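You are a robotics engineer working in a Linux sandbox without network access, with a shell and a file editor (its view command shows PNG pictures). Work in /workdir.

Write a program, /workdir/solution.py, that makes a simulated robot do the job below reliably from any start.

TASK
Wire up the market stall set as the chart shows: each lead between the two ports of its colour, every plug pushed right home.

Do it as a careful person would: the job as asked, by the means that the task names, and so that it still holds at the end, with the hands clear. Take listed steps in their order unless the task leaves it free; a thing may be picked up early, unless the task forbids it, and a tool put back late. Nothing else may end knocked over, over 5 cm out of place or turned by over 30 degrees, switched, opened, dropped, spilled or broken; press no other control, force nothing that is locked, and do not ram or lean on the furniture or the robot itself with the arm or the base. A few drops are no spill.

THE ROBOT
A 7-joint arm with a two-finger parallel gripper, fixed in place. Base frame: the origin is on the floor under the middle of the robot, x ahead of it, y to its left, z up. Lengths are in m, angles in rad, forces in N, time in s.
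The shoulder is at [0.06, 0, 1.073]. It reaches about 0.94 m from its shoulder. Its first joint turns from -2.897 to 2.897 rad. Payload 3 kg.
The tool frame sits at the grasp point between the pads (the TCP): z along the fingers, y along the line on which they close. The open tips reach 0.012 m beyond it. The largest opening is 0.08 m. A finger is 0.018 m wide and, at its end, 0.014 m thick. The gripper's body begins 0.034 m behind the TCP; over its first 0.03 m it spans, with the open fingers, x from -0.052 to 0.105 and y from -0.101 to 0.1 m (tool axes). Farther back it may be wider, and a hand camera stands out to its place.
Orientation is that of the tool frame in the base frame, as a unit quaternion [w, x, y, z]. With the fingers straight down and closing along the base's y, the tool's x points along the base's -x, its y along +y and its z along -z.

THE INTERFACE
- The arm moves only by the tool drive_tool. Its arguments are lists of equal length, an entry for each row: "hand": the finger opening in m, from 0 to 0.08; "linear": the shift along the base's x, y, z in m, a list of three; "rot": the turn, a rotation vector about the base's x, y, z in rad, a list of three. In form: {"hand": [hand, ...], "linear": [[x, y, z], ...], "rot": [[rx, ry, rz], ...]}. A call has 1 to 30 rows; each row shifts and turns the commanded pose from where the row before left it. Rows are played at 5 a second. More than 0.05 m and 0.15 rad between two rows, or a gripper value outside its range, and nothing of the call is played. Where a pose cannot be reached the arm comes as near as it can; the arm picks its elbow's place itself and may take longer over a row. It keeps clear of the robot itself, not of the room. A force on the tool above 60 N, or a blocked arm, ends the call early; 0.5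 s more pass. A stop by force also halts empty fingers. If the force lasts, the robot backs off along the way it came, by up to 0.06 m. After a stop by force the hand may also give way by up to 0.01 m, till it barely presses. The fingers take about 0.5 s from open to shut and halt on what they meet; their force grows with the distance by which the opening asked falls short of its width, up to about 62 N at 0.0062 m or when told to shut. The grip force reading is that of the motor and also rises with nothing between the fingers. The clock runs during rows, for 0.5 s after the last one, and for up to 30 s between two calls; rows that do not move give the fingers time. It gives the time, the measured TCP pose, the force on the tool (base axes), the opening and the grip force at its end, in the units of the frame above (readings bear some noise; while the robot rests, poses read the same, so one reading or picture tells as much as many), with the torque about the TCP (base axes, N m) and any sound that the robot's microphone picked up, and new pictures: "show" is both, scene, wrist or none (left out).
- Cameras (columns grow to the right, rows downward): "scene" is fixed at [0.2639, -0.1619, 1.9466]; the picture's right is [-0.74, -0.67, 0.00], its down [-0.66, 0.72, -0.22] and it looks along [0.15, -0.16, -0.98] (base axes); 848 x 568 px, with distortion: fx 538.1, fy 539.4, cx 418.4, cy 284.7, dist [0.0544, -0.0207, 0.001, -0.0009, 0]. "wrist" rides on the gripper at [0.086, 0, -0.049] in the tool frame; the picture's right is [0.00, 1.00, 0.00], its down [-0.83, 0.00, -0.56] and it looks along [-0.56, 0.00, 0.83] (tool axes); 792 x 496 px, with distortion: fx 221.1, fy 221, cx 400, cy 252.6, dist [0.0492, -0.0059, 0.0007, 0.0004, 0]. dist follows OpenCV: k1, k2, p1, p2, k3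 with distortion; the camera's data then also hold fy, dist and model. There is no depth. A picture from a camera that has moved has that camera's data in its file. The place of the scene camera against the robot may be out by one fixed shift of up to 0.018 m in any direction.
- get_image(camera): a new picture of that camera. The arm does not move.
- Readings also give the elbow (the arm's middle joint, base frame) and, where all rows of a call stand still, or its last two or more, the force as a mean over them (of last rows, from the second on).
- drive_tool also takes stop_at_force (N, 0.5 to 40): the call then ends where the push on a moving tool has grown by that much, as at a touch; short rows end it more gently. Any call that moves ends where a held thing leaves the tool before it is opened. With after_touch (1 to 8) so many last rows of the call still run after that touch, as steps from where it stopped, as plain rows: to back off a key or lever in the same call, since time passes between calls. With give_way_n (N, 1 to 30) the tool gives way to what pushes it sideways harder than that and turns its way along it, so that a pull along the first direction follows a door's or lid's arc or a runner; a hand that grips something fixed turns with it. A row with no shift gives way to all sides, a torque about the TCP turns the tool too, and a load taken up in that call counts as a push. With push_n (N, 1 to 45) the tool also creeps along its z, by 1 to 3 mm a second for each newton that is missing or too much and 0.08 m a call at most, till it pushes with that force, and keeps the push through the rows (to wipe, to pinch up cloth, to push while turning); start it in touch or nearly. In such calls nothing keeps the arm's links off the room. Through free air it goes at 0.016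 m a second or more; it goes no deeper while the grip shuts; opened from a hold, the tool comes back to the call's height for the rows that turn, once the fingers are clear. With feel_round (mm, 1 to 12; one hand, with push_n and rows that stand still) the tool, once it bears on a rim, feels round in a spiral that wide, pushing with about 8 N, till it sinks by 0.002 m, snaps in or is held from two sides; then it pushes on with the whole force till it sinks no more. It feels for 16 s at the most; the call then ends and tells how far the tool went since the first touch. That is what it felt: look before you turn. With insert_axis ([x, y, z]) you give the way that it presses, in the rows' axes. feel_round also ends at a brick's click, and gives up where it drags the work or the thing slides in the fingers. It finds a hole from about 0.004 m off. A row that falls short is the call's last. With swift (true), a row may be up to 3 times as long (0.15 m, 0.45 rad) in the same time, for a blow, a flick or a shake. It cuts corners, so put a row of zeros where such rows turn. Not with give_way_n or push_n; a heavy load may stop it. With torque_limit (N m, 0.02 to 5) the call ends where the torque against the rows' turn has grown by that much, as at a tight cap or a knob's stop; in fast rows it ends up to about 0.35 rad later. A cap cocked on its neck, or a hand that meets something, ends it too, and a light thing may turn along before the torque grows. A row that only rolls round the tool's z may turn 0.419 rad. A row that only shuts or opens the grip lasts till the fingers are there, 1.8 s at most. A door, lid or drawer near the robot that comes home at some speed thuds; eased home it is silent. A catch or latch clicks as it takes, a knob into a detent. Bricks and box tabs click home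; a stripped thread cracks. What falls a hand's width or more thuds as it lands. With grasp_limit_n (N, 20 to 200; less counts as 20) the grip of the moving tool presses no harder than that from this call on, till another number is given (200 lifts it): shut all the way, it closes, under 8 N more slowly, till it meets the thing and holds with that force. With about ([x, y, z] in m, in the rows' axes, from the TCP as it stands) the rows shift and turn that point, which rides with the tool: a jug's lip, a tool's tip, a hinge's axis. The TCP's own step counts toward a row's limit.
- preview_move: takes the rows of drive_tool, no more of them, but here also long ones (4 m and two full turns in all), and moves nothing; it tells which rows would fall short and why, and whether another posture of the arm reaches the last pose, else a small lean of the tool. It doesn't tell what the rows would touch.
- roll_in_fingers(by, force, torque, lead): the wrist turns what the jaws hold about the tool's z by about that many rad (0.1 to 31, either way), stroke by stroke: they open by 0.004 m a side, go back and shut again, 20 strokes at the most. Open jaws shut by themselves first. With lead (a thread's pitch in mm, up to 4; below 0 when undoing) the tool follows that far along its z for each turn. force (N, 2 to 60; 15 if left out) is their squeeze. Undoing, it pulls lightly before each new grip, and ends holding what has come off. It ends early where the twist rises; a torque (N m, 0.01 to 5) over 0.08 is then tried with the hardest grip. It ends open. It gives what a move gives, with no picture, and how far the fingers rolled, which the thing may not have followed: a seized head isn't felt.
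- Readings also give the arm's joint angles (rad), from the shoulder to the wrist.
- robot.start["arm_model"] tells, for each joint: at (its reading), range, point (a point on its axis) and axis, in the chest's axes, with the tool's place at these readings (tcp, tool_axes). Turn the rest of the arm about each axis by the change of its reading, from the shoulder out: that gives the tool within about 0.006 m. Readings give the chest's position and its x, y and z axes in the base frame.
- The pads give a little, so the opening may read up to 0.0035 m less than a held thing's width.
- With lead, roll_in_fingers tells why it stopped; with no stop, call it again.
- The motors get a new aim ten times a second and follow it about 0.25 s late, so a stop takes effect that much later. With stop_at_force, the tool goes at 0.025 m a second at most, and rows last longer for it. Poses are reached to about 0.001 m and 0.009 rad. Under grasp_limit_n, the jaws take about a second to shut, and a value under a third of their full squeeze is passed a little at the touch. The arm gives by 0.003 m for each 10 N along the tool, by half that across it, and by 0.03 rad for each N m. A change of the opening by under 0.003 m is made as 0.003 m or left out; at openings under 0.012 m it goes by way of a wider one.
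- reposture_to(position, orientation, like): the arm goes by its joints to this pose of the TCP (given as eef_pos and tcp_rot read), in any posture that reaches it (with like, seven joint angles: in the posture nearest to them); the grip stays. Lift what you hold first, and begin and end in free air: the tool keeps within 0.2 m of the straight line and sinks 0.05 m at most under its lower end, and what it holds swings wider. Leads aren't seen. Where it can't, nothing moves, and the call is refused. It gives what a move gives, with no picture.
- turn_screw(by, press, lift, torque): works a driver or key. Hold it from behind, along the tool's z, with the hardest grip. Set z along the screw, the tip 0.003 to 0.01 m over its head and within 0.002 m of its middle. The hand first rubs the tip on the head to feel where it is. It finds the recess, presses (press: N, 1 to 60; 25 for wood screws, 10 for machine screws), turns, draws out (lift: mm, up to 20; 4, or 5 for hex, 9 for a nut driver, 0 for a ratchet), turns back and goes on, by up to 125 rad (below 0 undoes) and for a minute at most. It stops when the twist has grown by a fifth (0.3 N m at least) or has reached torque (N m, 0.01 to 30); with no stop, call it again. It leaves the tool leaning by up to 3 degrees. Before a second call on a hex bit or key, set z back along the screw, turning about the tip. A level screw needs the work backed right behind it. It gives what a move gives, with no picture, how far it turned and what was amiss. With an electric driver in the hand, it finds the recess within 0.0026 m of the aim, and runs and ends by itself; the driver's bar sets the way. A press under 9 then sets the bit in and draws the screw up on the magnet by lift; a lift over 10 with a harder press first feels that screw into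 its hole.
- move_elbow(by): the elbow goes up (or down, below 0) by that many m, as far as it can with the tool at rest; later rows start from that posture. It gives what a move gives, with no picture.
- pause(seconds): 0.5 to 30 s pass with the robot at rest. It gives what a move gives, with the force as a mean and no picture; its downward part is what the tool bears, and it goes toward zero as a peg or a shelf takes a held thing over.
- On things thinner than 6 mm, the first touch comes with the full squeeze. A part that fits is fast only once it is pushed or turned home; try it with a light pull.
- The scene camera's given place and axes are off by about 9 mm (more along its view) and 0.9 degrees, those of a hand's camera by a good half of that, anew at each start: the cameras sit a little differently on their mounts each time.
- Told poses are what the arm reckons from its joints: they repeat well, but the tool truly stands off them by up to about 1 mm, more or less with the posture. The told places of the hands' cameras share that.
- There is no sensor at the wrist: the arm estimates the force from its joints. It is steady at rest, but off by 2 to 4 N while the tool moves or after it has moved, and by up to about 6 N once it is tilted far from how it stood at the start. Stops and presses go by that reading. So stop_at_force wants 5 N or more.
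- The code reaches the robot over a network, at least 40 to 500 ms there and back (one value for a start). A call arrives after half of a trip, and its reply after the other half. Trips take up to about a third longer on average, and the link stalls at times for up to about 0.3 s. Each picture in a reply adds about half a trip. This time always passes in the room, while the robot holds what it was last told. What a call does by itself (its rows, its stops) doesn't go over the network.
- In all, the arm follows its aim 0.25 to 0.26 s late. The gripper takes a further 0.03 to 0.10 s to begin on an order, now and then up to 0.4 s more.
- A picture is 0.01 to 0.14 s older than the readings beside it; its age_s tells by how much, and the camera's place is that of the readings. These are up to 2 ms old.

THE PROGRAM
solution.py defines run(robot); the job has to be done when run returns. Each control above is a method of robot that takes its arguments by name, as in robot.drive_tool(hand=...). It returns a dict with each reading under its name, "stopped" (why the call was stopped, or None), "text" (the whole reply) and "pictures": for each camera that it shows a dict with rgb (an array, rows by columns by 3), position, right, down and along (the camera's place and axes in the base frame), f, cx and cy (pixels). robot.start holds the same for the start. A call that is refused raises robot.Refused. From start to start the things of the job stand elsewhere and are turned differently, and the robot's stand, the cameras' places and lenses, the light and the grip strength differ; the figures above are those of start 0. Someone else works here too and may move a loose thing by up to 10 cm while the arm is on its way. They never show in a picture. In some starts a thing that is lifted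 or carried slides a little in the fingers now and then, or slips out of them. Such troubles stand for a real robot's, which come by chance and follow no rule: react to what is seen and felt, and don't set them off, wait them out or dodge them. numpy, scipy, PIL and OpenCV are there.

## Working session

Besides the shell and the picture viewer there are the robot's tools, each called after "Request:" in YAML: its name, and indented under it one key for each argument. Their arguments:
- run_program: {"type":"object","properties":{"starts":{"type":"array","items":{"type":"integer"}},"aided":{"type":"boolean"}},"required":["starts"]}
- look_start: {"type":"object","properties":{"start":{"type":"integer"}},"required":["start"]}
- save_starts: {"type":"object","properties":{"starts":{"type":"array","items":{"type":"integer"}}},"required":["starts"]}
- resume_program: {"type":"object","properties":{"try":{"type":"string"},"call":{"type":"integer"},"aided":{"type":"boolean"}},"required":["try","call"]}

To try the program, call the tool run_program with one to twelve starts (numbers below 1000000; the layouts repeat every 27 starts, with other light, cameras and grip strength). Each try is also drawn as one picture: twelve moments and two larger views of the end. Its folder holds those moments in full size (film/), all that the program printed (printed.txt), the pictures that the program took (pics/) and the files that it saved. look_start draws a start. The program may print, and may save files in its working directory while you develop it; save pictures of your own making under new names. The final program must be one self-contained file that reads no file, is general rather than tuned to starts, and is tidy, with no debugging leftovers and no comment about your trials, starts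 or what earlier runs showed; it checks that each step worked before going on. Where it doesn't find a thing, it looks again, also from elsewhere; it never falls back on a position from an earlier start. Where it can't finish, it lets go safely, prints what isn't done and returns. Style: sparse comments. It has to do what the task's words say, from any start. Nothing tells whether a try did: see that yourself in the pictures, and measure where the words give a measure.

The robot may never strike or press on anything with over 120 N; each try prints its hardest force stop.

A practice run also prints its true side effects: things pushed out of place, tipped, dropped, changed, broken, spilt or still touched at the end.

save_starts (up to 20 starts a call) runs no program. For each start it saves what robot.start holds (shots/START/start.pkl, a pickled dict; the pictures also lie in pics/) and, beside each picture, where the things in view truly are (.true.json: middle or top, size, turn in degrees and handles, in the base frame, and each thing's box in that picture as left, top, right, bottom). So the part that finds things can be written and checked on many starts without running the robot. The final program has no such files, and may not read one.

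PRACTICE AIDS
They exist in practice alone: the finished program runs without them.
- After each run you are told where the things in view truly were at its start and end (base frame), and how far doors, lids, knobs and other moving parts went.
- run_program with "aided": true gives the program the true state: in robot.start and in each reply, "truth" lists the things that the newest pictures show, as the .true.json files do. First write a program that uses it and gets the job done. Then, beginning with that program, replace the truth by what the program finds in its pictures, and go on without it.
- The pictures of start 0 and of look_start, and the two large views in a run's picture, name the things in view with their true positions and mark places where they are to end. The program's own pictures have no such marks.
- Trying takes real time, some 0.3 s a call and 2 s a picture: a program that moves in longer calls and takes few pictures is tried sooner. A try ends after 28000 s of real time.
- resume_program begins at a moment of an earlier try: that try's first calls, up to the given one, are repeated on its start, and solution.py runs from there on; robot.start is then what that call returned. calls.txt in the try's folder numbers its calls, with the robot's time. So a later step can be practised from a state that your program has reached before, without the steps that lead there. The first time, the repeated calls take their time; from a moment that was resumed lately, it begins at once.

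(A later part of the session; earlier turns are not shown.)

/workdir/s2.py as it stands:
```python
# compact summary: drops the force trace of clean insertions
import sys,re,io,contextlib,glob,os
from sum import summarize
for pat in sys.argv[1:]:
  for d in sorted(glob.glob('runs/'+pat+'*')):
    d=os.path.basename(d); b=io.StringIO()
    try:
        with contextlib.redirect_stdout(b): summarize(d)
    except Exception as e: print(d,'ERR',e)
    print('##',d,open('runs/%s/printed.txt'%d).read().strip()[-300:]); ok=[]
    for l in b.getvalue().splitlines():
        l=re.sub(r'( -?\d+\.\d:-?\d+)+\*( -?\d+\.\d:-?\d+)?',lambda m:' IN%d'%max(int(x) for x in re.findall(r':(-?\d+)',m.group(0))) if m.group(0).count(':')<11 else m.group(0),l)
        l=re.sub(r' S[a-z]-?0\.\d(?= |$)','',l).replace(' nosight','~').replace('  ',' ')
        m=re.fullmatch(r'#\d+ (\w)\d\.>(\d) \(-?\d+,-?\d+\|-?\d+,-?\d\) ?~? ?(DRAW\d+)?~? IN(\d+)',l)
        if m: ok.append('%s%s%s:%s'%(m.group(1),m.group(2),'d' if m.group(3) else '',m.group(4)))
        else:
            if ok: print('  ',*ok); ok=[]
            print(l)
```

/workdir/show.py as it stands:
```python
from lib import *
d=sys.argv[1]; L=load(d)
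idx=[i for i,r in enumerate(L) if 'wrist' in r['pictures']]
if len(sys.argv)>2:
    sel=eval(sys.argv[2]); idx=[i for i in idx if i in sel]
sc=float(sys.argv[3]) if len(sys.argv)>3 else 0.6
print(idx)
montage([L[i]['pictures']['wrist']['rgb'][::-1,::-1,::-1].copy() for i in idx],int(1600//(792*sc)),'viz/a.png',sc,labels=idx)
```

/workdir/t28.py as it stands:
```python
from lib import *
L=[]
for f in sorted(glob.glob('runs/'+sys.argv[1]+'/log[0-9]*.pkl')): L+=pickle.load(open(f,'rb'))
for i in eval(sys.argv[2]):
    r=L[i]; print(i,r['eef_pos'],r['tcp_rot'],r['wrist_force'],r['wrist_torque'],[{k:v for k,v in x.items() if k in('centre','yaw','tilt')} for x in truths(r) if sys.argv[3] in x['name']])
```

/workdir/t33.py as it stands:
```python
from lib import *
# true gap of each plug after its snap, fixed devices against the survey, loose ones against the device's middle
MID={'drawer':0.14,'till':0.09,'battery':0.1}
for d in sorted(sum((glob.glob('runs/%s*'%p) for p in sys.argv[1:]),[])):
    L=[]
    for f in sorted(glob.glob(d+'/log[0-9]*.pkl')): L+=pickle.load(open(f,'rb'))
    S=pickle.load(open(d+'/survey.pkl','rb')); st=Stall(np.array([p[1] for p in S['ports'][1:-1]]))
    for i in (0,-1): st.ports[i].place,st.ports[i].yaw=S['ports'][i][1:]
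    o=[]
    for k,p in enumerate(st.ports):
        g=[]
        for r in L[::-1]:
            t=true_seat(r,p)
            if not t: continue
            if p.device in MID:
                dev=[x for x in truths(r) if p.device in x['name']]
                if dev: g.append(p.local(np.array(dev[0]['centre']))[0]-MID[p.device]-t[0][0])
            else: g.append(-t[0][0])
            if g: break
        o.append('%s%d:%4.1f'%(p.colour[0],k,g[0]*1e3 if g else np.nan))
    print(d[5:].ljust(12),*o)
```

```bash
cd /workdir && sed -i 's/\\\*( -?\\d+\\.\\d:-?\\d+)?'"'"'/\\*( -?\\d+\\.\\d:-?\\d+)*'"'"'/; s/count(.:.)<11/count(":")<15/' s2.py && python s2.py 030 | cut -c1-420; python t33.py 030
```

```text
## 030_start1 
   r9:23
#37 r0.>8 (-178,-122|64,1) D23/D6 SHIFTb [-77. -72.] touch
#47 r1.>8 (-70,-82|51,11) h(1.2 m0.6) IN20
   y5:22 y7:20 g6:24
#125 g0.>4 (-66,154|44,2) c4/trace SHIFTc [-239. 102.] touch
   g4:22 o0:19
#176 o0.>1 !REACH@177 UNW (-98,227|-34,1) IN19
   b2:18 b3:21
#239 i0 END oobbgygyrr 463.4 246
## 030_start10 
   g6:25 g4:24 b2:28
#79 b0.>3 (-42,188|24,3) c4/trace SHIFTc [-203. 138.]
#88 b1.>3 (-136,103|-42,1) noprev !REACH@90 UNW DRAW46 IN24
#111 o0.>0 (-77,458|-7,1) ~ 1.6:-2 3.6:-1 4.7:2 7.9:3 8.3:5 8.3:-4 8.3:-4 8.3:-4 So5.2 IN24
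   o1:29 y7d:38 y5:22 r9:23
#235 r0.>8 push battery 0.03 -0.45 0.01699999999999 touch Sr1.2(m0.39 0.17) push battery 0.03 -0.45 0.01699999999999 Sr-3.7(m0.33 0.99)
#245 r1.>8 (-200,-128|68,-1) DRAW27~~ IN32
#270 i0 Sr-1.2 Sy1.3 Sb1.0 END oobbgygyrr 497.6 279
## 030_start12 
#18 r0.>8 (-111,-248|-3,1) h(1.5 m0.7) IN35
   r9:22 y5:25 y7:31 g6:33
#123 g0.>4 (-52,119|36,1) c4/trace SHIFTc [-178.  98.]
   g4:23
#152 b0 !REACH@152 UNW.>3 (-110,222|-29,2) IN21
#175 b0.>2 (-63,294|20,3) 0.5:1 0.9:6 1.3:8 1.8:12 1.8:16 3.3:17 3.5:23 4.4:25 4.4:26 4.5:27 4.5:29 4.6:32 8.4:25* 8.5:31 8.5:37
   o0:24
#224 o0.>1 push drawer 0.006 0.0 -0.05 0.9760164333 push drawer 0.006 0.0 -0.05 0.9760164333 touch
#234 o1.>1 (-120,379|-6,2) 1.6:-1 2.5:-0 2.7:4 4.2:7 4.3:13 6.9:11 7.3:10 7.7:10 7.7:10 8.1:11 7.8:9 7.9:-2 7.8:-4 7.8:-3 So5.0 IN35
#277 i0 END oobbgygyrr 475.3 284
## 030_start2 
#18 r0.>9 push battery 0.03 -0.45 -0.103 10.221362 !STOP60@20 L L push battery 0.03 -0.45 -0.103 10.221362 touch L L push battery 0.026000000000000002 -0.45 touch L L
#34 r1.>9 push battery 0.022 -0.45 -0.103 7.495665 !STOP60@36 L L push battery 0.018000000000000002 -0.45 !STOP60@41 L L push battery 0.014 -0.45 -0.103 4.769969 !STOP60@46 L L
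#50 r2.>9 (-94,-285|25,1) ~ h(1.2 m0.4) IN27
   r8d:25 g4:23 g6:20 b2:25 b3:23 o0:24
#189 o0.>1 (-124,354|-12,2) 1.5:-1 2.2:1 3.5:4 6.3:5 7.2:9 8.2:10 9.4:10 9.8:10 10.1:8 10.2:7 10.0:-3 10.1:-6 10.0:-5 So2.5 IN30
   y7:25
#250 y0.>5 (-56,-70|8,3) D27/D25 DRAW90 SHIFTc [-214.  5.]
   y5:22
#280 i0 END oobbgygyrr 497.8 287
## 030_start3 
   o0:26 o1d:21
#64 r0.>9 (-95,-282|-18,3) h(1.3 m0.8) IN22
   r8:26 g4:20 g6:24 b3:21
#162 b0.>2 (-140,311|44,2) D34/b48 DRAW66 SHIFTc [-167. 259.]
   b2:25 y7:19
#212 y0.>5 (-78,-74|15,4) D113/D114 DRAW90 SHIFTc [-196.  2.] touch
#222 y1.>5 (-142,-86|20,3) D24/D46 DRAW66 SHIFTc [-167. -13.] !STOP60@230
#232 y2.>5 (-124,-12|22,8) ~~ L IN25
#255 i0 END oobbgygyrr 445.3 262
## 030_start6 
   y7:22 y5:18 r9:21 r8d:21 g6:20 g4:23 b2:20
#162 b0.>3 !REACH@163 UNW (-165,169|-41,1) IN17
   o0:22 o1:21
#230 i0 END oobbgygyrr 474.3 237
## 030_start7 Not done: no plug is home in the drawer's orange port.
Not done: no plug is home in the printer's orange port.
Not done: no plug is home in the till's green port.
#25 r0.>9 handle 0.7232197523117065 -34.0000000000 slide 0.0 -0.05 32.0856365273261 L L handle 0.6349412202835083 -10.0000000000 slide -0.01 0.0 8.021409131831525 L L
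#46 r1.>9 (-171,-195|-13,3) h(2.3 m0.7) IN16
#65 r0.>8 (-184,-98|87,-2) DRAW41 h(4.4 m0.4) 1.2:0 1.3:7 1.3:9 1.4:15 1.7:-1 2.3:3 3.3:5 4.4:11 4.9:17 5.8:22 6.6:27 6.6:32 6.6:36 7.0:33 7.2:35 7.4:33 7.6:32 7.7:34 7.8:-6 7.7:-3 7.7:-5 Sr2.2 IN34
   y7:41 y5:27
#163 g0 !REACH@163 UNW.>6 (-176,68|-34,2) IN28
   g4:27 b3:27 b2:36
#251 o0.>0 (-172,419|54,1) ~~~ L IN24
#274 o0.>1 push drawer 0.01 0.0 -0.05 1.62669405557
#279 o1.>1 (-64,355|46,4) c50/c42 SHIFTc [-178. 329.]
#288 o2.>1 (-62,367|43,9) c4/trace
#295 o3.>1 (-59,369|41,8) c49/c62 SHIFTb [-111. 344.]
#304 o4.... !STOP60@308 UNW....
#315 o5..........
#325 i0 Sr1.1 Sy0.1(m0.99 0.78) Sg0.8(m0.52 0.91) Sg1.0(m0.51 0.92) Sb1.4(m0.33 0.97) Sb0.8(m0.67 0.94) So-9.4(m0.41 1.00) So-5.2(m0.06 1.00) So0.0(m0.00 0.00) So0.0(m0.00 0.00)...
#342 o0..........
#352 o1..........
#362 o2..........
#372 o3..........
#382 o4..........
#392 o5..........
#402 g0..........
#412 g1..........
#422 g2..........
#432 g3..........
#442 g4..........
#452 g5..........
#462 i0 Sy0.2(m0.99 0.74) Sg1.0(m0.52 0.92) Sg0.7(m0.54 0.94) Sb0.6(m0.34 0.97) Sb0.2(m0.68 0.95) So-9.3(m0.41 1.00) So-4.7(m0.04 1.00) So0.0(m0.00 0.00) So0.0(m0.00 0.00)...
#479 o0..........
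#489 o1..........
#499 o2..........
#509 o3..........
#519 o4..........
#529 o5..........
#539 g0..........
#549 g1..........
#559 g2..........
#569 g3..........
#579 g4..........
#589 g5..........
#599 i0 Sy0.0(m0.98 0.77) Sg1.3(m0.52 0.94) Sg0.8(m0.53 0.94) Sb-0.3(m0.35 0.98) Sb1.0(m0.67 0.95) So-9.2(m0.41 1.00) So0.1(m0.05 1.00) So0.0(m0.00 0.00) So0.0(m0.00 0.00) handle 0.6238501667976379 -3.99999999999 handle 0.6493415832519531 -14.0 [ 0.1950 END --bb-ygyrr 1542.7 624
## 030_start9 
#18 o0 !REACH@18 UNW.>1 (-76,340|13,2) IN33
   o0:13 b3:24 b2:25
#104 r0.>8 (-118,-259|-23,-0) !REACH@107
#110 r1.>8 (-118,-259|-23,0) !REACH@113
#116 r2.>8 (-118,-259|-22,2) SHIFTb [-127. -284.]
#125 r3.>9 (-152,-338|-21,4) !REACH@128 IN19
   r8:28
#168 g0.>4 (-142,94|30,4) !REACH@171
#174 g1.>4 (-142,94|30,4) SHIFTb [-102.  94.]
   g4:24 g6:25 y5:16 y7:22
#262 i0 Sg1.0 END oobbgygyrr 479.0 269
030_start1   o0:-0.0 o1: 0.6 b2: 0.2 b3: 0.4 g4: 0.4 y5:-0.5 g6: 0.3 y7:-0.5 r8:-0.8 r9: 0.2
030_start10  o0: 1.0 o1: 0.0 b2: 0.8 b3: 1.1 g4: 0.6 y5: 0.9 g6: 0.0 y7: 0.3 r8:-0.1 r9: 0.5
030_start12  o0: 1.1 o1:-0.5 b2:-0.1 b3:-0.1 g4: 0.2 y5: 0.6 g6:-0.3 y7:-0.5 r8:-0.6 r9: 0.3
030_start2   o0:-0.3 o1: 0.1 b2:-0.5 b3: 0.5 g4: 1.1 y5: 0.8 g6:-0.1 y7:-0.0 r8: 0.8 r9: 0.1
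030_start3   o0: 1.0 o1: 0.2 b2: 0.2 b3: 1.7 g4: 0.5 y5:-0.4 g6:-0.4 y7:-0.3 r8: 0.4 r9: 0.1
030_start6   o0: 0.6 o1: 0.6 b2: 0.7 b3:-0.0 g4: 0.9 y5: 1.9 g6: 0.0 y7: 0.3 r8: 0.6 r9: 0.5
030_start7   o0: 0.5 o1: nan b2: 0.9 b3: 1.5 g4: 0.9 y5: 0.7 g6: 0.4 y7:-0.5 r8: 0.9 r9: 2.5
030_start9   o0: 1.0 o1: 0.8 b2: 0.5 b3: 0.3 g4: 1.1 y5: 0.9 g6:-0.1 y7: 0.4 r8: 0.8 r9:-0.1
```

```bash
cd /workdir && sed -n '/#288 /,/#311 /p' runs/030_start7/dbg.txt | cut -c1-170; python t28.py 030_start7 "range(297,309)" "orange plug" | sed 's/\] .*\[{/] {/'; python show.py runs/030_start7 "[279,280,288,289,295,296,304,305,306]" 0.66
```

```text
   #288 t=523.9 [0.7735 0.0926 0.8455] err [-0.2  0.4  0.1] F [-2.45  1.05 -0.28] w 0.0296 0.1 P  
  plugs o[-59. 369.] 43 m0.92
  port 1
   #289 t=527.6 [0.8362 0.1405 0.8084] err [-0.4  0.4  0.4] F [-2.87  1.93  0.47] w 0.0395 0.0 P  
  plug [-62.  367.4   3.6] [43.3  9.3  3. ] 0.98
  grips c4 trace 20
   preview every row is in reach
   #290 t=530.9 [0.7713 0.1079 0.7647] err [-0.2  0.7  1.5] F [-2.5  2.7  1.1] w 0.0125 0.0   
   #291 t=532.5 [0.7719 0.107  0.7462] err [0.2 0.5 3.7] F [-4.2  2.1  3.5] w 0.0125 0.8   
   #292 t=534.2 [0.7717 0.1079 0.7464] err [0.  1.4 3.9] F [-1.98  2.66  3.3 ] w 0.0 44.4   
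   #293 t=536.2 [0.772  0.1077 0.7466] err [0.3 1.2 4.1] F [-1.87  2.57  0.63] w 0.013 0.0   
   #294 t=538.0 [0.7699 0.1068 0.7928] err [-0.8  0.5  0.3] F [-2.5  1.6 -0.5] w 0.013 0.0   
== orange 3 t=538
   #295 t=540.7 [0.8285 0.1029 0.8462] err [-0.3  0.6  0.8] F [-2.33  2.32  0.08] w 0.0299 0.0 P  
  plugs o[-57. 370.] 40 m1.00
  port 1
   #296 t=544.0 [0.8385 0.1409 0.8086] err [-0.3  1.   0.6] F [-3.52  2.8   0.11] w 0.04 0.0 P  
  plug [-59.  368.8   3.2] [40.6  8.3  2.3] 0.99
  grips c49 c62 b4 b4 c6 c41 c80 trace 20
   preview every row is in reach
   #297 t=548.7 [0.8557 0.1295 0.7707] err [-0.5  0.3  0.5] F [-3.8  2.8  1. ] w 0.0221 0.0   
   #298 t=550.4 [0.8561 0.1296 0.7505] err [-0.6  0.7  0.5] F [-1.9  2.9 -0.6] w 0.0221 0.2   
   #299 t=552.0 [0.8561 0.1295 0.7504] err [-0.6  0.6  0.4] F [-1.81  2.99 -0.47] w 0.0138 58.0   
  SHIFTb [-111.  344.]
   #300 t=556.7 [0.8104 0.1407 0.7716] err [0.2 1.3 0.9] F [-1.6  2.2  1.9] w 0.0138 58.3   
   #301 t=558.1 [0.8103 0.1398 0.7513] err [0.1 0.4 0.6] F [-2.9  0.9  1.9] w 0.0138 58.2   
   #302 t=559.5 [0.8103 0.14   0.7514] err [0.1 0.6 0.7] F [-2.92  1.2   1.3 ] w 0.0229 0.0   
   #303 t=560.8 [0.802  0.1455 0.7982] err [-0.3  0.6 -0.1] F [-2.7  2.7  0.3] w 0.0229 0.1   
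== orange 4 t=561
   #304 t=563.0 [0.7819 0.1035 0.8455] err [-0.5  0.3  0.1] F [-2.62  1.86 -0.44] w 0.0299 0.0 P  
  plugs
   #305 t=565.6 [0.7415 0.1712 0.8903] err [-0.1  0.6 -0.1] F [-1.57  2.04 -0.66] w 0.0299 0.0 P  
  plugs
   #306 t=569.4 [ 0.5522 -0.0985  0.8905] err [-0.4  1.5  0.1] F [ 1.49  5.14 -0.89] w 0.0302 1.5 P  
  plugs
   #307 t=573.2 [ 0.3642 -0.3675  0.8902] err [ 0.6  3.  -0.2] F [ 5.46  8.56 -1.64] w 0.0289 6.2 P  
  plugs
   #308 t=575.4 [ 0.3777 -0.4721  0.8864] err [ 8.3 12.3 -4. ] F [25.75 24.67 -7.2 ] w 0.0278 0.1 P stopped in row 6: the force on the tool passed its limit at 60 N (the 
   #309 t=577.9 [ 0.3353 -0.4397  1.0502] err [ 2.5  1.  -0.2] F [-3.9 -0.4  0.4] w 0.0307 0.1   
   #310 unwound [-1.011, -0.047, -0.031, 2.182, 0.0, 1.009, 0.002]
   #311 t=582.5 [ 0.3695 -0.4851  0.8899] err [ 0.1 -0.7 -0.5] F [-1.74  1.78 -0.49] w 0.0307 0.1 P  
297 [0.8557, 0.1295, 0.7707] {'centre': [0.913, 0.178, 0.77], 'yaw': -119.0, 'tilt': 90}, {'centre': [0.869, 0.13, 0.74], 'yaw': -86.0, 'tilt': 80}]
298 [0.8561, 0.1296, 0.7505] {'centre': [0.913, 0.178, 0.77], 'yaw': -119.0, 'tilt': 90}, {'centre': [0.87, 0.131, 0.739], 'yaw': -86.0, 'tilt': 82}]
299 [0.8561, 0.1295, 0.7504] {'centre': [0.913, 0.178, 0.77], 'yaw': -119.0, 'tilt': 90}, {'centre': [0.87, 0.13, 0.739], 'yaw': -85.0, 'tilt': 83}]
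300 [0.8104, 0.1407, 0.7716] {'centre': [0.913, 0.178, 0.77], 'yaw': -119.0, 'tilt': 90}, {'centre': [0.821, 0.132, 0.761], 'yaw': -125.0, 'tilt': 83}]
301 [0.8103, 0.1398, 0.7513] {'centre': [0.913, 0.178, 0.77], 'yaw': -119.0, 'tilt': 90}, {'centre': [0.821, 0.132, 0.74], 'yaw': -125.0, 'tilt': 83}]
302 [0.8103, 0.14, 0.7514] {'centre': [0.913, 0.178, 0.77], 'yaw': -119.0, 'tilt': 90}, {'centre': [0.855, 0.134, 0.743], 'yaw': -88.0, 'tilt': 72}]
303 [0.802, 0.1455, 0.7982] {'centre': [0.913, 0.178, 0.77], 'yaw': -119.0, 'tilt': 90}, {'centre': [0.839, 0.146, 0.773], 'yaw': -77.0, 'tilt': 49}]
304 [0.7819, 0.1035, 0.8455] {'centre': [0.913, 0.178, 0.77], 'yaw': -119.0, 'tilt': 90}, {'centre': [0.816, 0.074, 0.823], 'yaw': -118.0, 'tilt': 49}]
305 [0.7415, 0.1712, 0.8903] {'centre': [0.913, 0.178, 0.77], 'yaw': -119.0, 'tilt': 90}, {'centre': [0.782, 0.18, 0.876], 'yaw': -64.0, 'tilt': 58}]
306 [0.5522, -0.0985, 0.8905] {'centre': [0.862, 0.164, 0.77], 'yaw': -102.0, 'tilt': 89}, {'centre': [0.556, -0.106, 0.896], 'yaw': -72.0, 'tilt': 121}]
307 [0.3642, -0.3675, 0.8902] {'centre': [0.644, -0.047, 0.771], 'yaw': -41.0, 'tilt': 88}, {'centre': [0.368, -0.374, 0.892], 'yaw': -66.0, 'tilt': 116}]
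308 [0.3777, -0.4721, 0.8864] {'centre': [0.64, -0.112, 0.771], 'yaw': 2.0, 'tilt': 89}, {'centre': [0.306, 0.026, 0.691], 'yaw': -85.0, 'tilt': 74}]
[279, 280, 288, 289, 295, 296, 304, 305, 306]
```

View /workdir/viz/a.png

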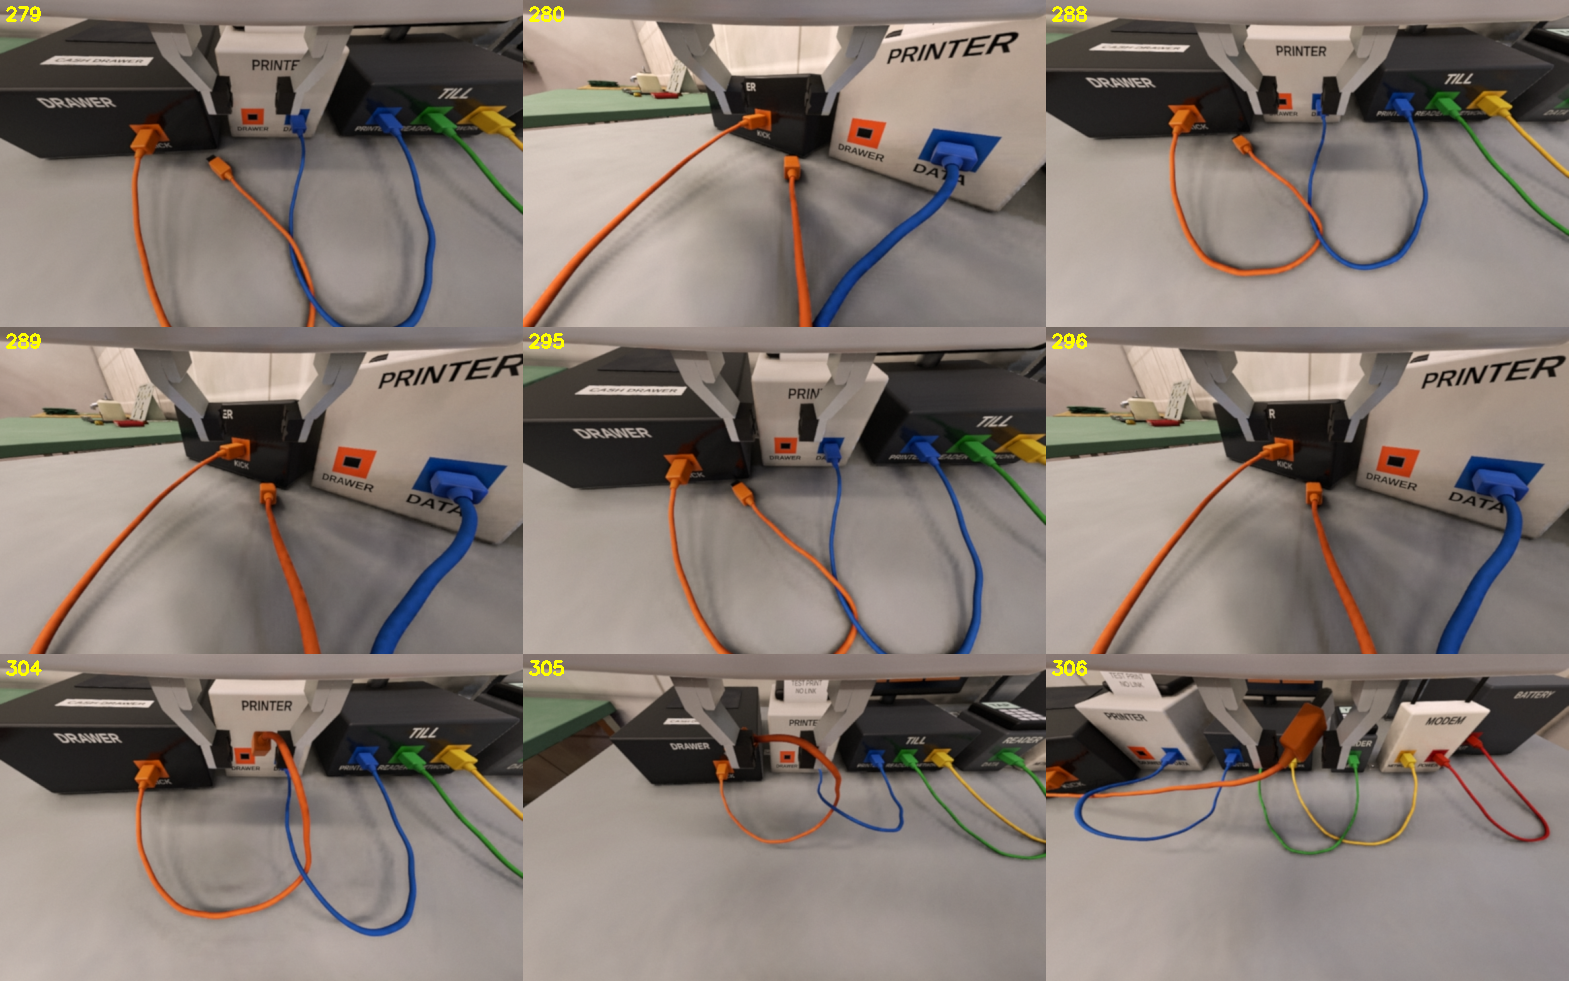

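```bash
cd /workdir && wc -l src/* && cat src/10_core* src/40_arm*
```

```text
  217 src/10_core.py
   89 src/20_ports.py
   92 src/25_calib.py
   25 src/30_leads.py
  177 src/35_plugs.py
  167 src/40_arm.py
  199 src/50_survey.py
  138 src/60_scout.py
  174 src/65_room.py
  108 src/70_socket.py
  366 src/75_fitter.py
   58 src/80_job.py
   25 src/90_dbg.py
 1835 total
"""Wires up the stall: each lead goes between the two ports of its colour."""
import itertools
from collections import namedtuple
from functools import cached_property

import cv2
import numpy as np
from scipy.optimize import least_squares
from scipy.spatial.transform import Rotation

UP = np.array([0.0, 0.0, 1.0])

# hue and hue range in degrees, hole in square mm, plug body and nose in m, the rolls at which it goes in
Kind = namedtuple("Kind", "hue hues hole width height nose rolls", defaults=[(0.0,)])
KINDS = {
    "orange": Kind(21, (11, 35), 143, 0.015, 0.015, 0.013),
    "blue": Kind(218, (195, 250), 103, 0.017, 0.010, 0.009),
    "green": Kind(117, (85, 165), 100, 0.017, 0.010, 0.009),
    "yellow": Kind(45, (35, 72), 143, 0.015, 0.015, 0.013),
    "red": Kind(0, (-30, 11), 48, 0.012, 0.012, 0.010, (0.0, 0.3, -0.3, 0.45, -0.45, 0.58, -0.58)),
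}
# the chart's devices and their ports, from left to right
CHART = {"drawer": ["orange"], "printer": ["orange", "blue"], "till": ["blue", "green", "yellow"],
         "reader": ["green"], "modem": ["yellow", "red"], "battery": ["red"]}
SCREWED_DOWN = ("printer", "reader", "modem")
PORT_PITCH = 0.06
BODY = 0.028
CABLE = 0.004
BEVEL = 0.0006
PORT_HEIGHT = 0.040
SEAT_GAP = 0.0013
LEAD_LENGTH = 0.41

# the fingers' lean, their place ahead of the body's rear end and above its underside, and the plug's roll
Hold = namedtuple("Hold", "tilt along lift roll", defaults=[0.0014, 0.0])
TABLE_HOLDS = [Hold(0.55, 0.001), Hold(0.585, -0.004)]
PRESS_HOLDS = [Hold(0.78, -0.001, -0.004), *TABLE_HOLDS]
SPARE_OPENING = 0.007
PAD_GIVE = 0.0013
EMPTY = 0.0007
FIRM_PUSH = 34
CARRY_HEIGHT = 0.075
SAFE_HEIGHT = 0.32
# how far a device may be left from where it stood
MOST_SHIFT = 0.042
MOST_SWING = np.radians(25)


class Stuck(Exception):
    pass


# ---------------------------------------------------------------- geometry

def heading(yaw):
    return np.array([np.cos(yaw), np.sin(yaw), 0.0])


def bearing(v):
    return float(np.arctan2(v[1], v[0]))


def wrap(angle, period=2 * np.pi):
    return (angle + period / 2) % period - period / 2


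def turn(rotvec):
    return cv2.Rodrigues(np.asarray(rotvec, float))[0]


def spin_between(axes, goal_axes):
    return Rotation.from_matrix(goal_axes @ axes.T).as_rotvec()


def frame(yaw, pitch=0.0, roll=0.0):
    """Columns: ahead, left, up. Positive pitch dips the nose."""
    return turn([0, 0, yaw]) @ turn([0, pitch, 0]) @ turn([roll, 0, 0])


def tool_axes(yaw, tilt, roll=0.0):
    """Fingers down, leaning ahead by tilt, with the camera behind them."""
    return frame(yaw, 0.0, roll) @ turn([0, np.pi - tilt, 0])


def box_gap(points, box):
    """Least distance from the points to a box given by two corners; below zero inside it."""
    out = np.maximum(np.subtract(box[0], points), np.subtract(points, box[1]))
    return (np.linalg.norm(np.maximum(out, 0), axis=-1) + np.minimum(out.max(-1), 0)).min()


def lattice(*ticks):
    return np.array(list(itertools.product(*ticks)), float)


def sample(image, uv):
    uv = np.asarray(uv, np.float32)
    flat = uv.reshape(-1, 2)
    padded = np.zeros((-(-max(len(flat), 1) // 256) * 256, 2), np.float32)
    padded[:len(flat)] = flat
    out = cv2.remap(image, padded.reshape(-1, 256, 2), None, cv2.INTER_LINEAR)
    return out.reshape((-1,) + image.shape[2:])[:len(flat)].reshape(uv.shape[:-1] + image.shape[2:])


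def disc(radius):
    return cv2.getStructuringElement(cv2.MORPH_ELLIPSE, (2 * radius + 1, 2 * radius + 1))


# ---------------------------------------------------------------- camera

class Lens:
    """What is learnt about the wrist camera: its error on the mount and its colour cast."""

    def __init__(self):
        self.error = np.zeros(6)
        self.white = None


class View:
    def __init__(self, picture, lens):
        self.lens = lens
        self.rgb = np.asarray(picture["rgb"], np.uint8)
        self.told_place = np.array(picture["position"], float)
        axes = np.column_stack([picture["right"], picture["down"], picture["along"]])
        self.told_axes = Rotation.from_matrix(axes).as_matrix()
        self.focal = np.array([picture["f"], picture.get("fy", picture["f"])], float)
        self.middle = np.array([picture["cx"], picture["cy"]], float)
        self.dist = np.array(picture.get("dist", np.zeros(5)), float)

    @property
    def place(self):
        return self.told_place + self.told_axes @ self.lens.error[:3]

    @property
    def axes(self):
        return self.told_axes @ turn(self.lens.error[3:])

    def distort(self, n):
        k1, k2, p1, p2, k3 = self.dist
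        x, y = n[..., 0], n[..., 1]
        r2 = np.minimum(x * x + y * y, 6.0)
        gain = 1 + r2 * (k1 + r2 * (k2 + r2 * k3))
        return np.stack([x * gain + 2 * p1 * x * y + p2 * (r2 + 2 * x * x),
                         y * gain + p1 * (r2 + 2 * y * y) + 2 * p2 * x * y], -1)

    def to_pixels(self, n):
        return self.distort(n) * self.focal + self.middle

    def to_plane(self, uv):
        target = (np.asarray(uv, float) - self.middle) / self.focal
        n = target.copy()
        for _ in range(10):
            n += 0.9 * (target - self.distort(n))
        return n

    def project(self, points):
        c = (points - self.place) @ self.axes
        return self.to_pixels(np.clip(c[..., :2] / np.maximum(c[..., 2:], 1e-4), -9, 9))

    def rays(self, uv):
        n = self.to_plane(uv)
        return np.concatenate([n, np.ones_like(n[..., :1])], -1) @ self.axes.T

    def on_level(self, uv, z):
        d = self.rays(uv)
        return self.place + d * (z - self.place[2]) / np.minimum(d[..., 2:], -1e-3)

    def shows(self, uv, margin=2):
        size = np.array(self.rgb.shape[1::-1])
        return np.all((uv > margin) & (uv < size - 1 - margin), -1)

    @cached_property
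    def hsv(self):
        rgb = cv2.GaussianBlur(np.float32(self.rgb), (0, 0), 0.6)
        white = grey_of(self.rgb) if self.lens.white is None else self.lens.white
        hsv = cv2.cvtColor(rgb * np.float32(white.mean() / white / 255), cv2.COLOR_RGB2HSV)
        hsv[..., 0] = (hsv[..., 0] + 60) % 360 - 60
        return hsv

    def mask(self, hues, saturation=0.33, fringe=3):
        """Pixels of these hues, without the dim fringe that blur and reflections add."""
        h, s, v = np.moveaxis(self.hsv, -1, 0)
        strong = s * v > np.maximum(0.1, 0.42 * cv2.dilate(s * v, disc(fringe)))
        return np.uint8((h >= hues[0]) & (h < hues[1]) & (s > saturation) & strong)

    @cached_property
    def leads(self):
        return {colour: np.float32(self.mask(kind.hues)) for colour, kind in KINDS.items()}

    def tint(self, colour, around):
        """1 for the colour as it looks among the given pixels, 0 for any shade of grey."""
        low, high = np.maximum(around.min(0), 0).astype(int), np.maximum(around.max(0), 0).astype(int) + 1
        part = np.s_[low[1]:high[1], low[0]:high[0]]
        pixels = self.rgb[part][self.leads[colour][part] > 0]
        if len(pixels) < 10:
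            return np.zeros(self.rgb.shape[:2], np.float32)
        return contrast(self.rgb, np.median(pixels, 0), self.lens.white)


def contrast(rgb, colour, ground):
    weights = colour - ground * (colour @ ground) / (ground @ ground)
    return np.float32(rgb) @ np.float32(weights / max(weights @ colour, 1.0))


def grey_of(rgb):
    """The commonest pale tint in a picture, which is that of the table."""
    px = rgb[::4, ::4].reshape(-1, 3).astype(float)
    px = px[(px.min(1) > 0.7 * px.max(1)) & (px.min(1) > 70) & (px.max(1) < 250)]
    if len(px) < 100:
        return np.ones(3)
    tint = px / px.mean(1, keepdims=True)
    grey = np.median(tint, 0)
    for _ in range(4):
        gap = np.linalg.norm(tint - grey, axis=1)
        grey = tint[gap <= np.percentile(gap, 40)].mean(0)
    return grey


# ---------------------------------------------------------------- arm

def hand_points():
    """Points on the hand in the tool frame: its body's rounded edges, the box in front, camera and flange."""
    across = np.linspace(-0.101, 0.101, 68)
    half = np.interp(np.abs(across), [0.088, 0.097, 0.101], [0.02, 0.016, 0.01])
    ring = [0.05 * heading(angle) - depth * UP for angle in np.arange(12) * np.pi / 6 for depth in (0.12, 0.2)]
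    return np.concatenate(
        [np.column_stack([side * share * half, across, np.full(68, z)])
         for side in (-1, 1) for share, z in ((0.75, -0.034), (1, -0.038), (1, -0.07), (1, -0.1))]
        + [lattice((-0.01, -0.003, 0.003, 0.01), (-0.101, 0.101), np.arange(-0.034, -0.1, -0.005)),
           lattice((-0.053, -0.04), (-0.016, 0, 0.016), (-0.047, -0.066, -0.085)),
           lattice((0.08, 0.088, 0.096), np.linspace(-0.018, 0.018, 5), (-0.051,)),
           lattice((0.111,), np.linspace(-0.018, 0.018, 5), (-0.07,)), ring])


def finger_points(opening):
    across = opening / 2 + np.array([0, 0.007, 0.014])
    return lattice((-0.009, 0, 0.009), np.r_[across, -across], (0.012, 0.002))


def finger_drop(tilt):
    """How far the lowest corner of a finger lies below the TCP."""
    return 0.009 * abs(np.sin(tilt)) + 0.012 * np.cos(tilt)


HAND = hand_points()
HAND_BODY = ((-0.018, -0.1, -0.1), (0.018, 0.1, -0.034))


class Arm:
    def __init__(self, robot):
        self.robot = robot
        self.lens = Lens()
        self.sounds = []
        self.stall, self.carried = None, np.zeros((0, 3))
        self.note(robot.start)
        self.aim, self.aim_axes = self.place, self.axes
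        self.hand = min(0.08, self.width)
        model = robot.start["arm_model"]
        shoulder, elbow, wrist = (np.array(model["point"][i]) for i in (1, 3, 5))
        self.shoulder = shoulder + robot.start["chest position"]
        self.span = np.linalg.norm(elbow - shoulder) + np.linalg.norm(wrist - elbow)
        self.wrist_back = abs((wrist - model["tcp"]) @ model["axis"][6])
        self.wrist_out = np.linalg.norm(np.cross(wrist - model["tcp"], model["axis"][6]))

    def note(self, reply):
        self.reply = reply
        self.place = np.array(reply["eef_pos"], float)
        w, x, y, z = reply["tcp_rot"]
        self.axes = Rotation.from_quat([x, y, z, w]).as_matrix()
        self.width = reply["gripper_width"]
        self.force = np.array(reply.get("mean force", reply["wrist_force"]), float)
        picture = (reply.get("pictures") or {}).get("wrist")
        self.view = View(picture, self.lens) if picture else None
        if reply.get("heard"):
            self.sounds.append(str(reply["heard"]))
        LOG.append(reply)  #DBG

    def heard(self, sound):
        return any(sound in words for words in self.sounds)

    def reach_left(self, place, axes):
        x, y, z = (place - self.shoulder) @ axes
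        return self.span - np.hypot(z - self.wrist_back, np.hypot(x, y) - self.wrist_out)

    def within_reach(self, place, axes):
        while self.reach_left(place, axes) < 0.015:
            place = place - 0.01 * heading(bearing(place - self.shoulder))
        return place

    def easy_tilt(self, place, tilt):
        """Near the shoulder the wrist cannot lean the fingers far ahead."""
        return min(tilt, max(0.1, 2.2 * (np.linalg.norm((place - self.shoulder)[:2]) - 0.36)))

    def clearance(self, place, axes):
        points = np.r_[HAND, finger_points(max(self.hand, self.width)), finger_points(self.hand), self.carried]
        return self.stall.hand_room([place], axes, points) if self.stall else 1.0

    def poses_along(self, waypoints, step=0.012, swing=0.1, start=None):
        place, axes = start or (self.aim, self.aim_axes)
        for goal, goal_axes in waypoints:
            shift, spin = goal - place, spin_between(axes, goal_axes)
            count = int(max(np.linalg.norm(shift) / step, np.linalg.norm(spin) / swing)) + 1
            for share in np.arange(1, count + 1) / count:
                yield place + share * shift, turn(share * spin) @ axes
            place, axes = goal, goal_axes

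    def is_clear(self, waypoints, margin):
        return all(self.clearance(*pose) >= margin for pose in self.poses_along(waypoints))

    def paced(self, waypoints, step, swing):
        """A pose for each row; they lie closer together where the hand is near a device."""
        last = (self.aim, self.aim_axes)
        for pose in self.poses_along(waypoints, step, swing):
            near = min(self.clearance(*pose), self.clearance(*last) + 0.006) < 0.011
            yield from self.poses_along([pose], 0.005, 0.04, last) if near else [pose]
            last = pose

    def rows_through(self, poses):
        """The robot takes rows to four decimals, so they are rounded such that they still add up."""
        poses = [(self.aim, self.aim_axes), *poses]
        rows = [np.r_[b[0] - a[0], spin_between(a[1], b[1])] for a, b in zip(poses, poses[1:])]
        return np.diff(np.round(np.cumsum([np.zeros(6), *rows], 0), 4), axis=0).round(4)

    def can_follow(self, waypoints):
        rows = self.rows_through(self.poses_along(waypoints, 1.0, 2.0))
        try:
            text = self.robot.preview_move(hand=[self.hand] * len(rows), linear=rows[:, :3].tolist(),
                                           rot=rows[:, 3:].tolist())["text"]
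        except self.robot.Refused:
            return False
        dbg("   preview", text[:200])  #DBG
        return "short" not in text

    def follow(self, waypoints, hand=None, step=0.04, swing=0.14, rest=0, look=False, **options):
        """Drives through the waypoints; False if the robot stopped or fell short."""
        if hand is not None:
            self.hand = round(float(hand), 4)
        rows = np.r_[self.rows_through(self.paced(waypoints, step, swing)), np.zeros((max(rest, 2 * look), 6))]
        while len(rows):
            part, rows = rows[:30], rows[30:]
            show = {"show": "wrist"} if look and not len(rows) else {}
            self.note(self.robot.drive_tool(hand=[self.hand] * len(part), linear=part[:, :3].tolist(),
                                            rot=part[:, 3:].tolist(), **show, **options))
            dbg_move(self, waypoints, options)  #DBG
            cut_short = bool(self.reply["stopped"]) or "out of reach" in self.reply["text"]
            if cut_short or "push_n" in options:
                self.aim, self.aim_axes, self.view = self.place, self.axes, None
                return not cut_short
            for row in part:
                self.aim, self.aim_axes = self.aim + row[:3], turn(row[3:]) @ self.aim_axes
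        # A stop leaves the robot's own aim unknown; at rest in free air it shows again.
        if look and np.linalg.norm(spin_between(self.aim_axes, self.axes)) > 0.009:
            self.aim_axes = self.axes
        if look and np.linalg.norm(self.aim - self.place) > 0.002:
            self.aim = self.place
        return True

    def go(self, place=None, axes=None, **options):
        return self.follow([(self.aim if place is None else place, self.aim_axes if axes is None else axes)], **options)

    def look(self, place=None, axes=None, **options):
        self.go(place, axes, look=True, **options)
        return self.picture()

    def picture(self):
        if self.view is None:
            pictures = self.robot.get_image(camera="wrist")["pictures"]
            self.view = View(pictures["wrist"], self.lens)
            LOG.append(dict(self.reply, pictures=pictures))  #DBG
            dbg("   #%d P image" % (len(LOG) - 1))  #DBG
        return self.view

    def unwind(self, place):
        """Goes by the joints to a place in free air, ending with the elbow up and the wrist straight."""
        azimuth = bearing(place - self.shoulder)
        x, y, z, w = Rotation.from_matrix(tool_axes(azimuth, 0.0)).as_quat()
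        try:
            self.note(self.robot.reposture_to(position=place.tolist(), orientation=[w, x, y, z],
                                              like=[azimuth, 0.0, 0.0, 2.1, 0.0, 1.0, 0.0]))
        except self.robot.Refused:
            return
        dbg("   #%d unwound" % (len(LOG) - 1), self.reply["joint angles"])  #DBG
        self.aim, self.aim_axes = self.place, self.axes
```

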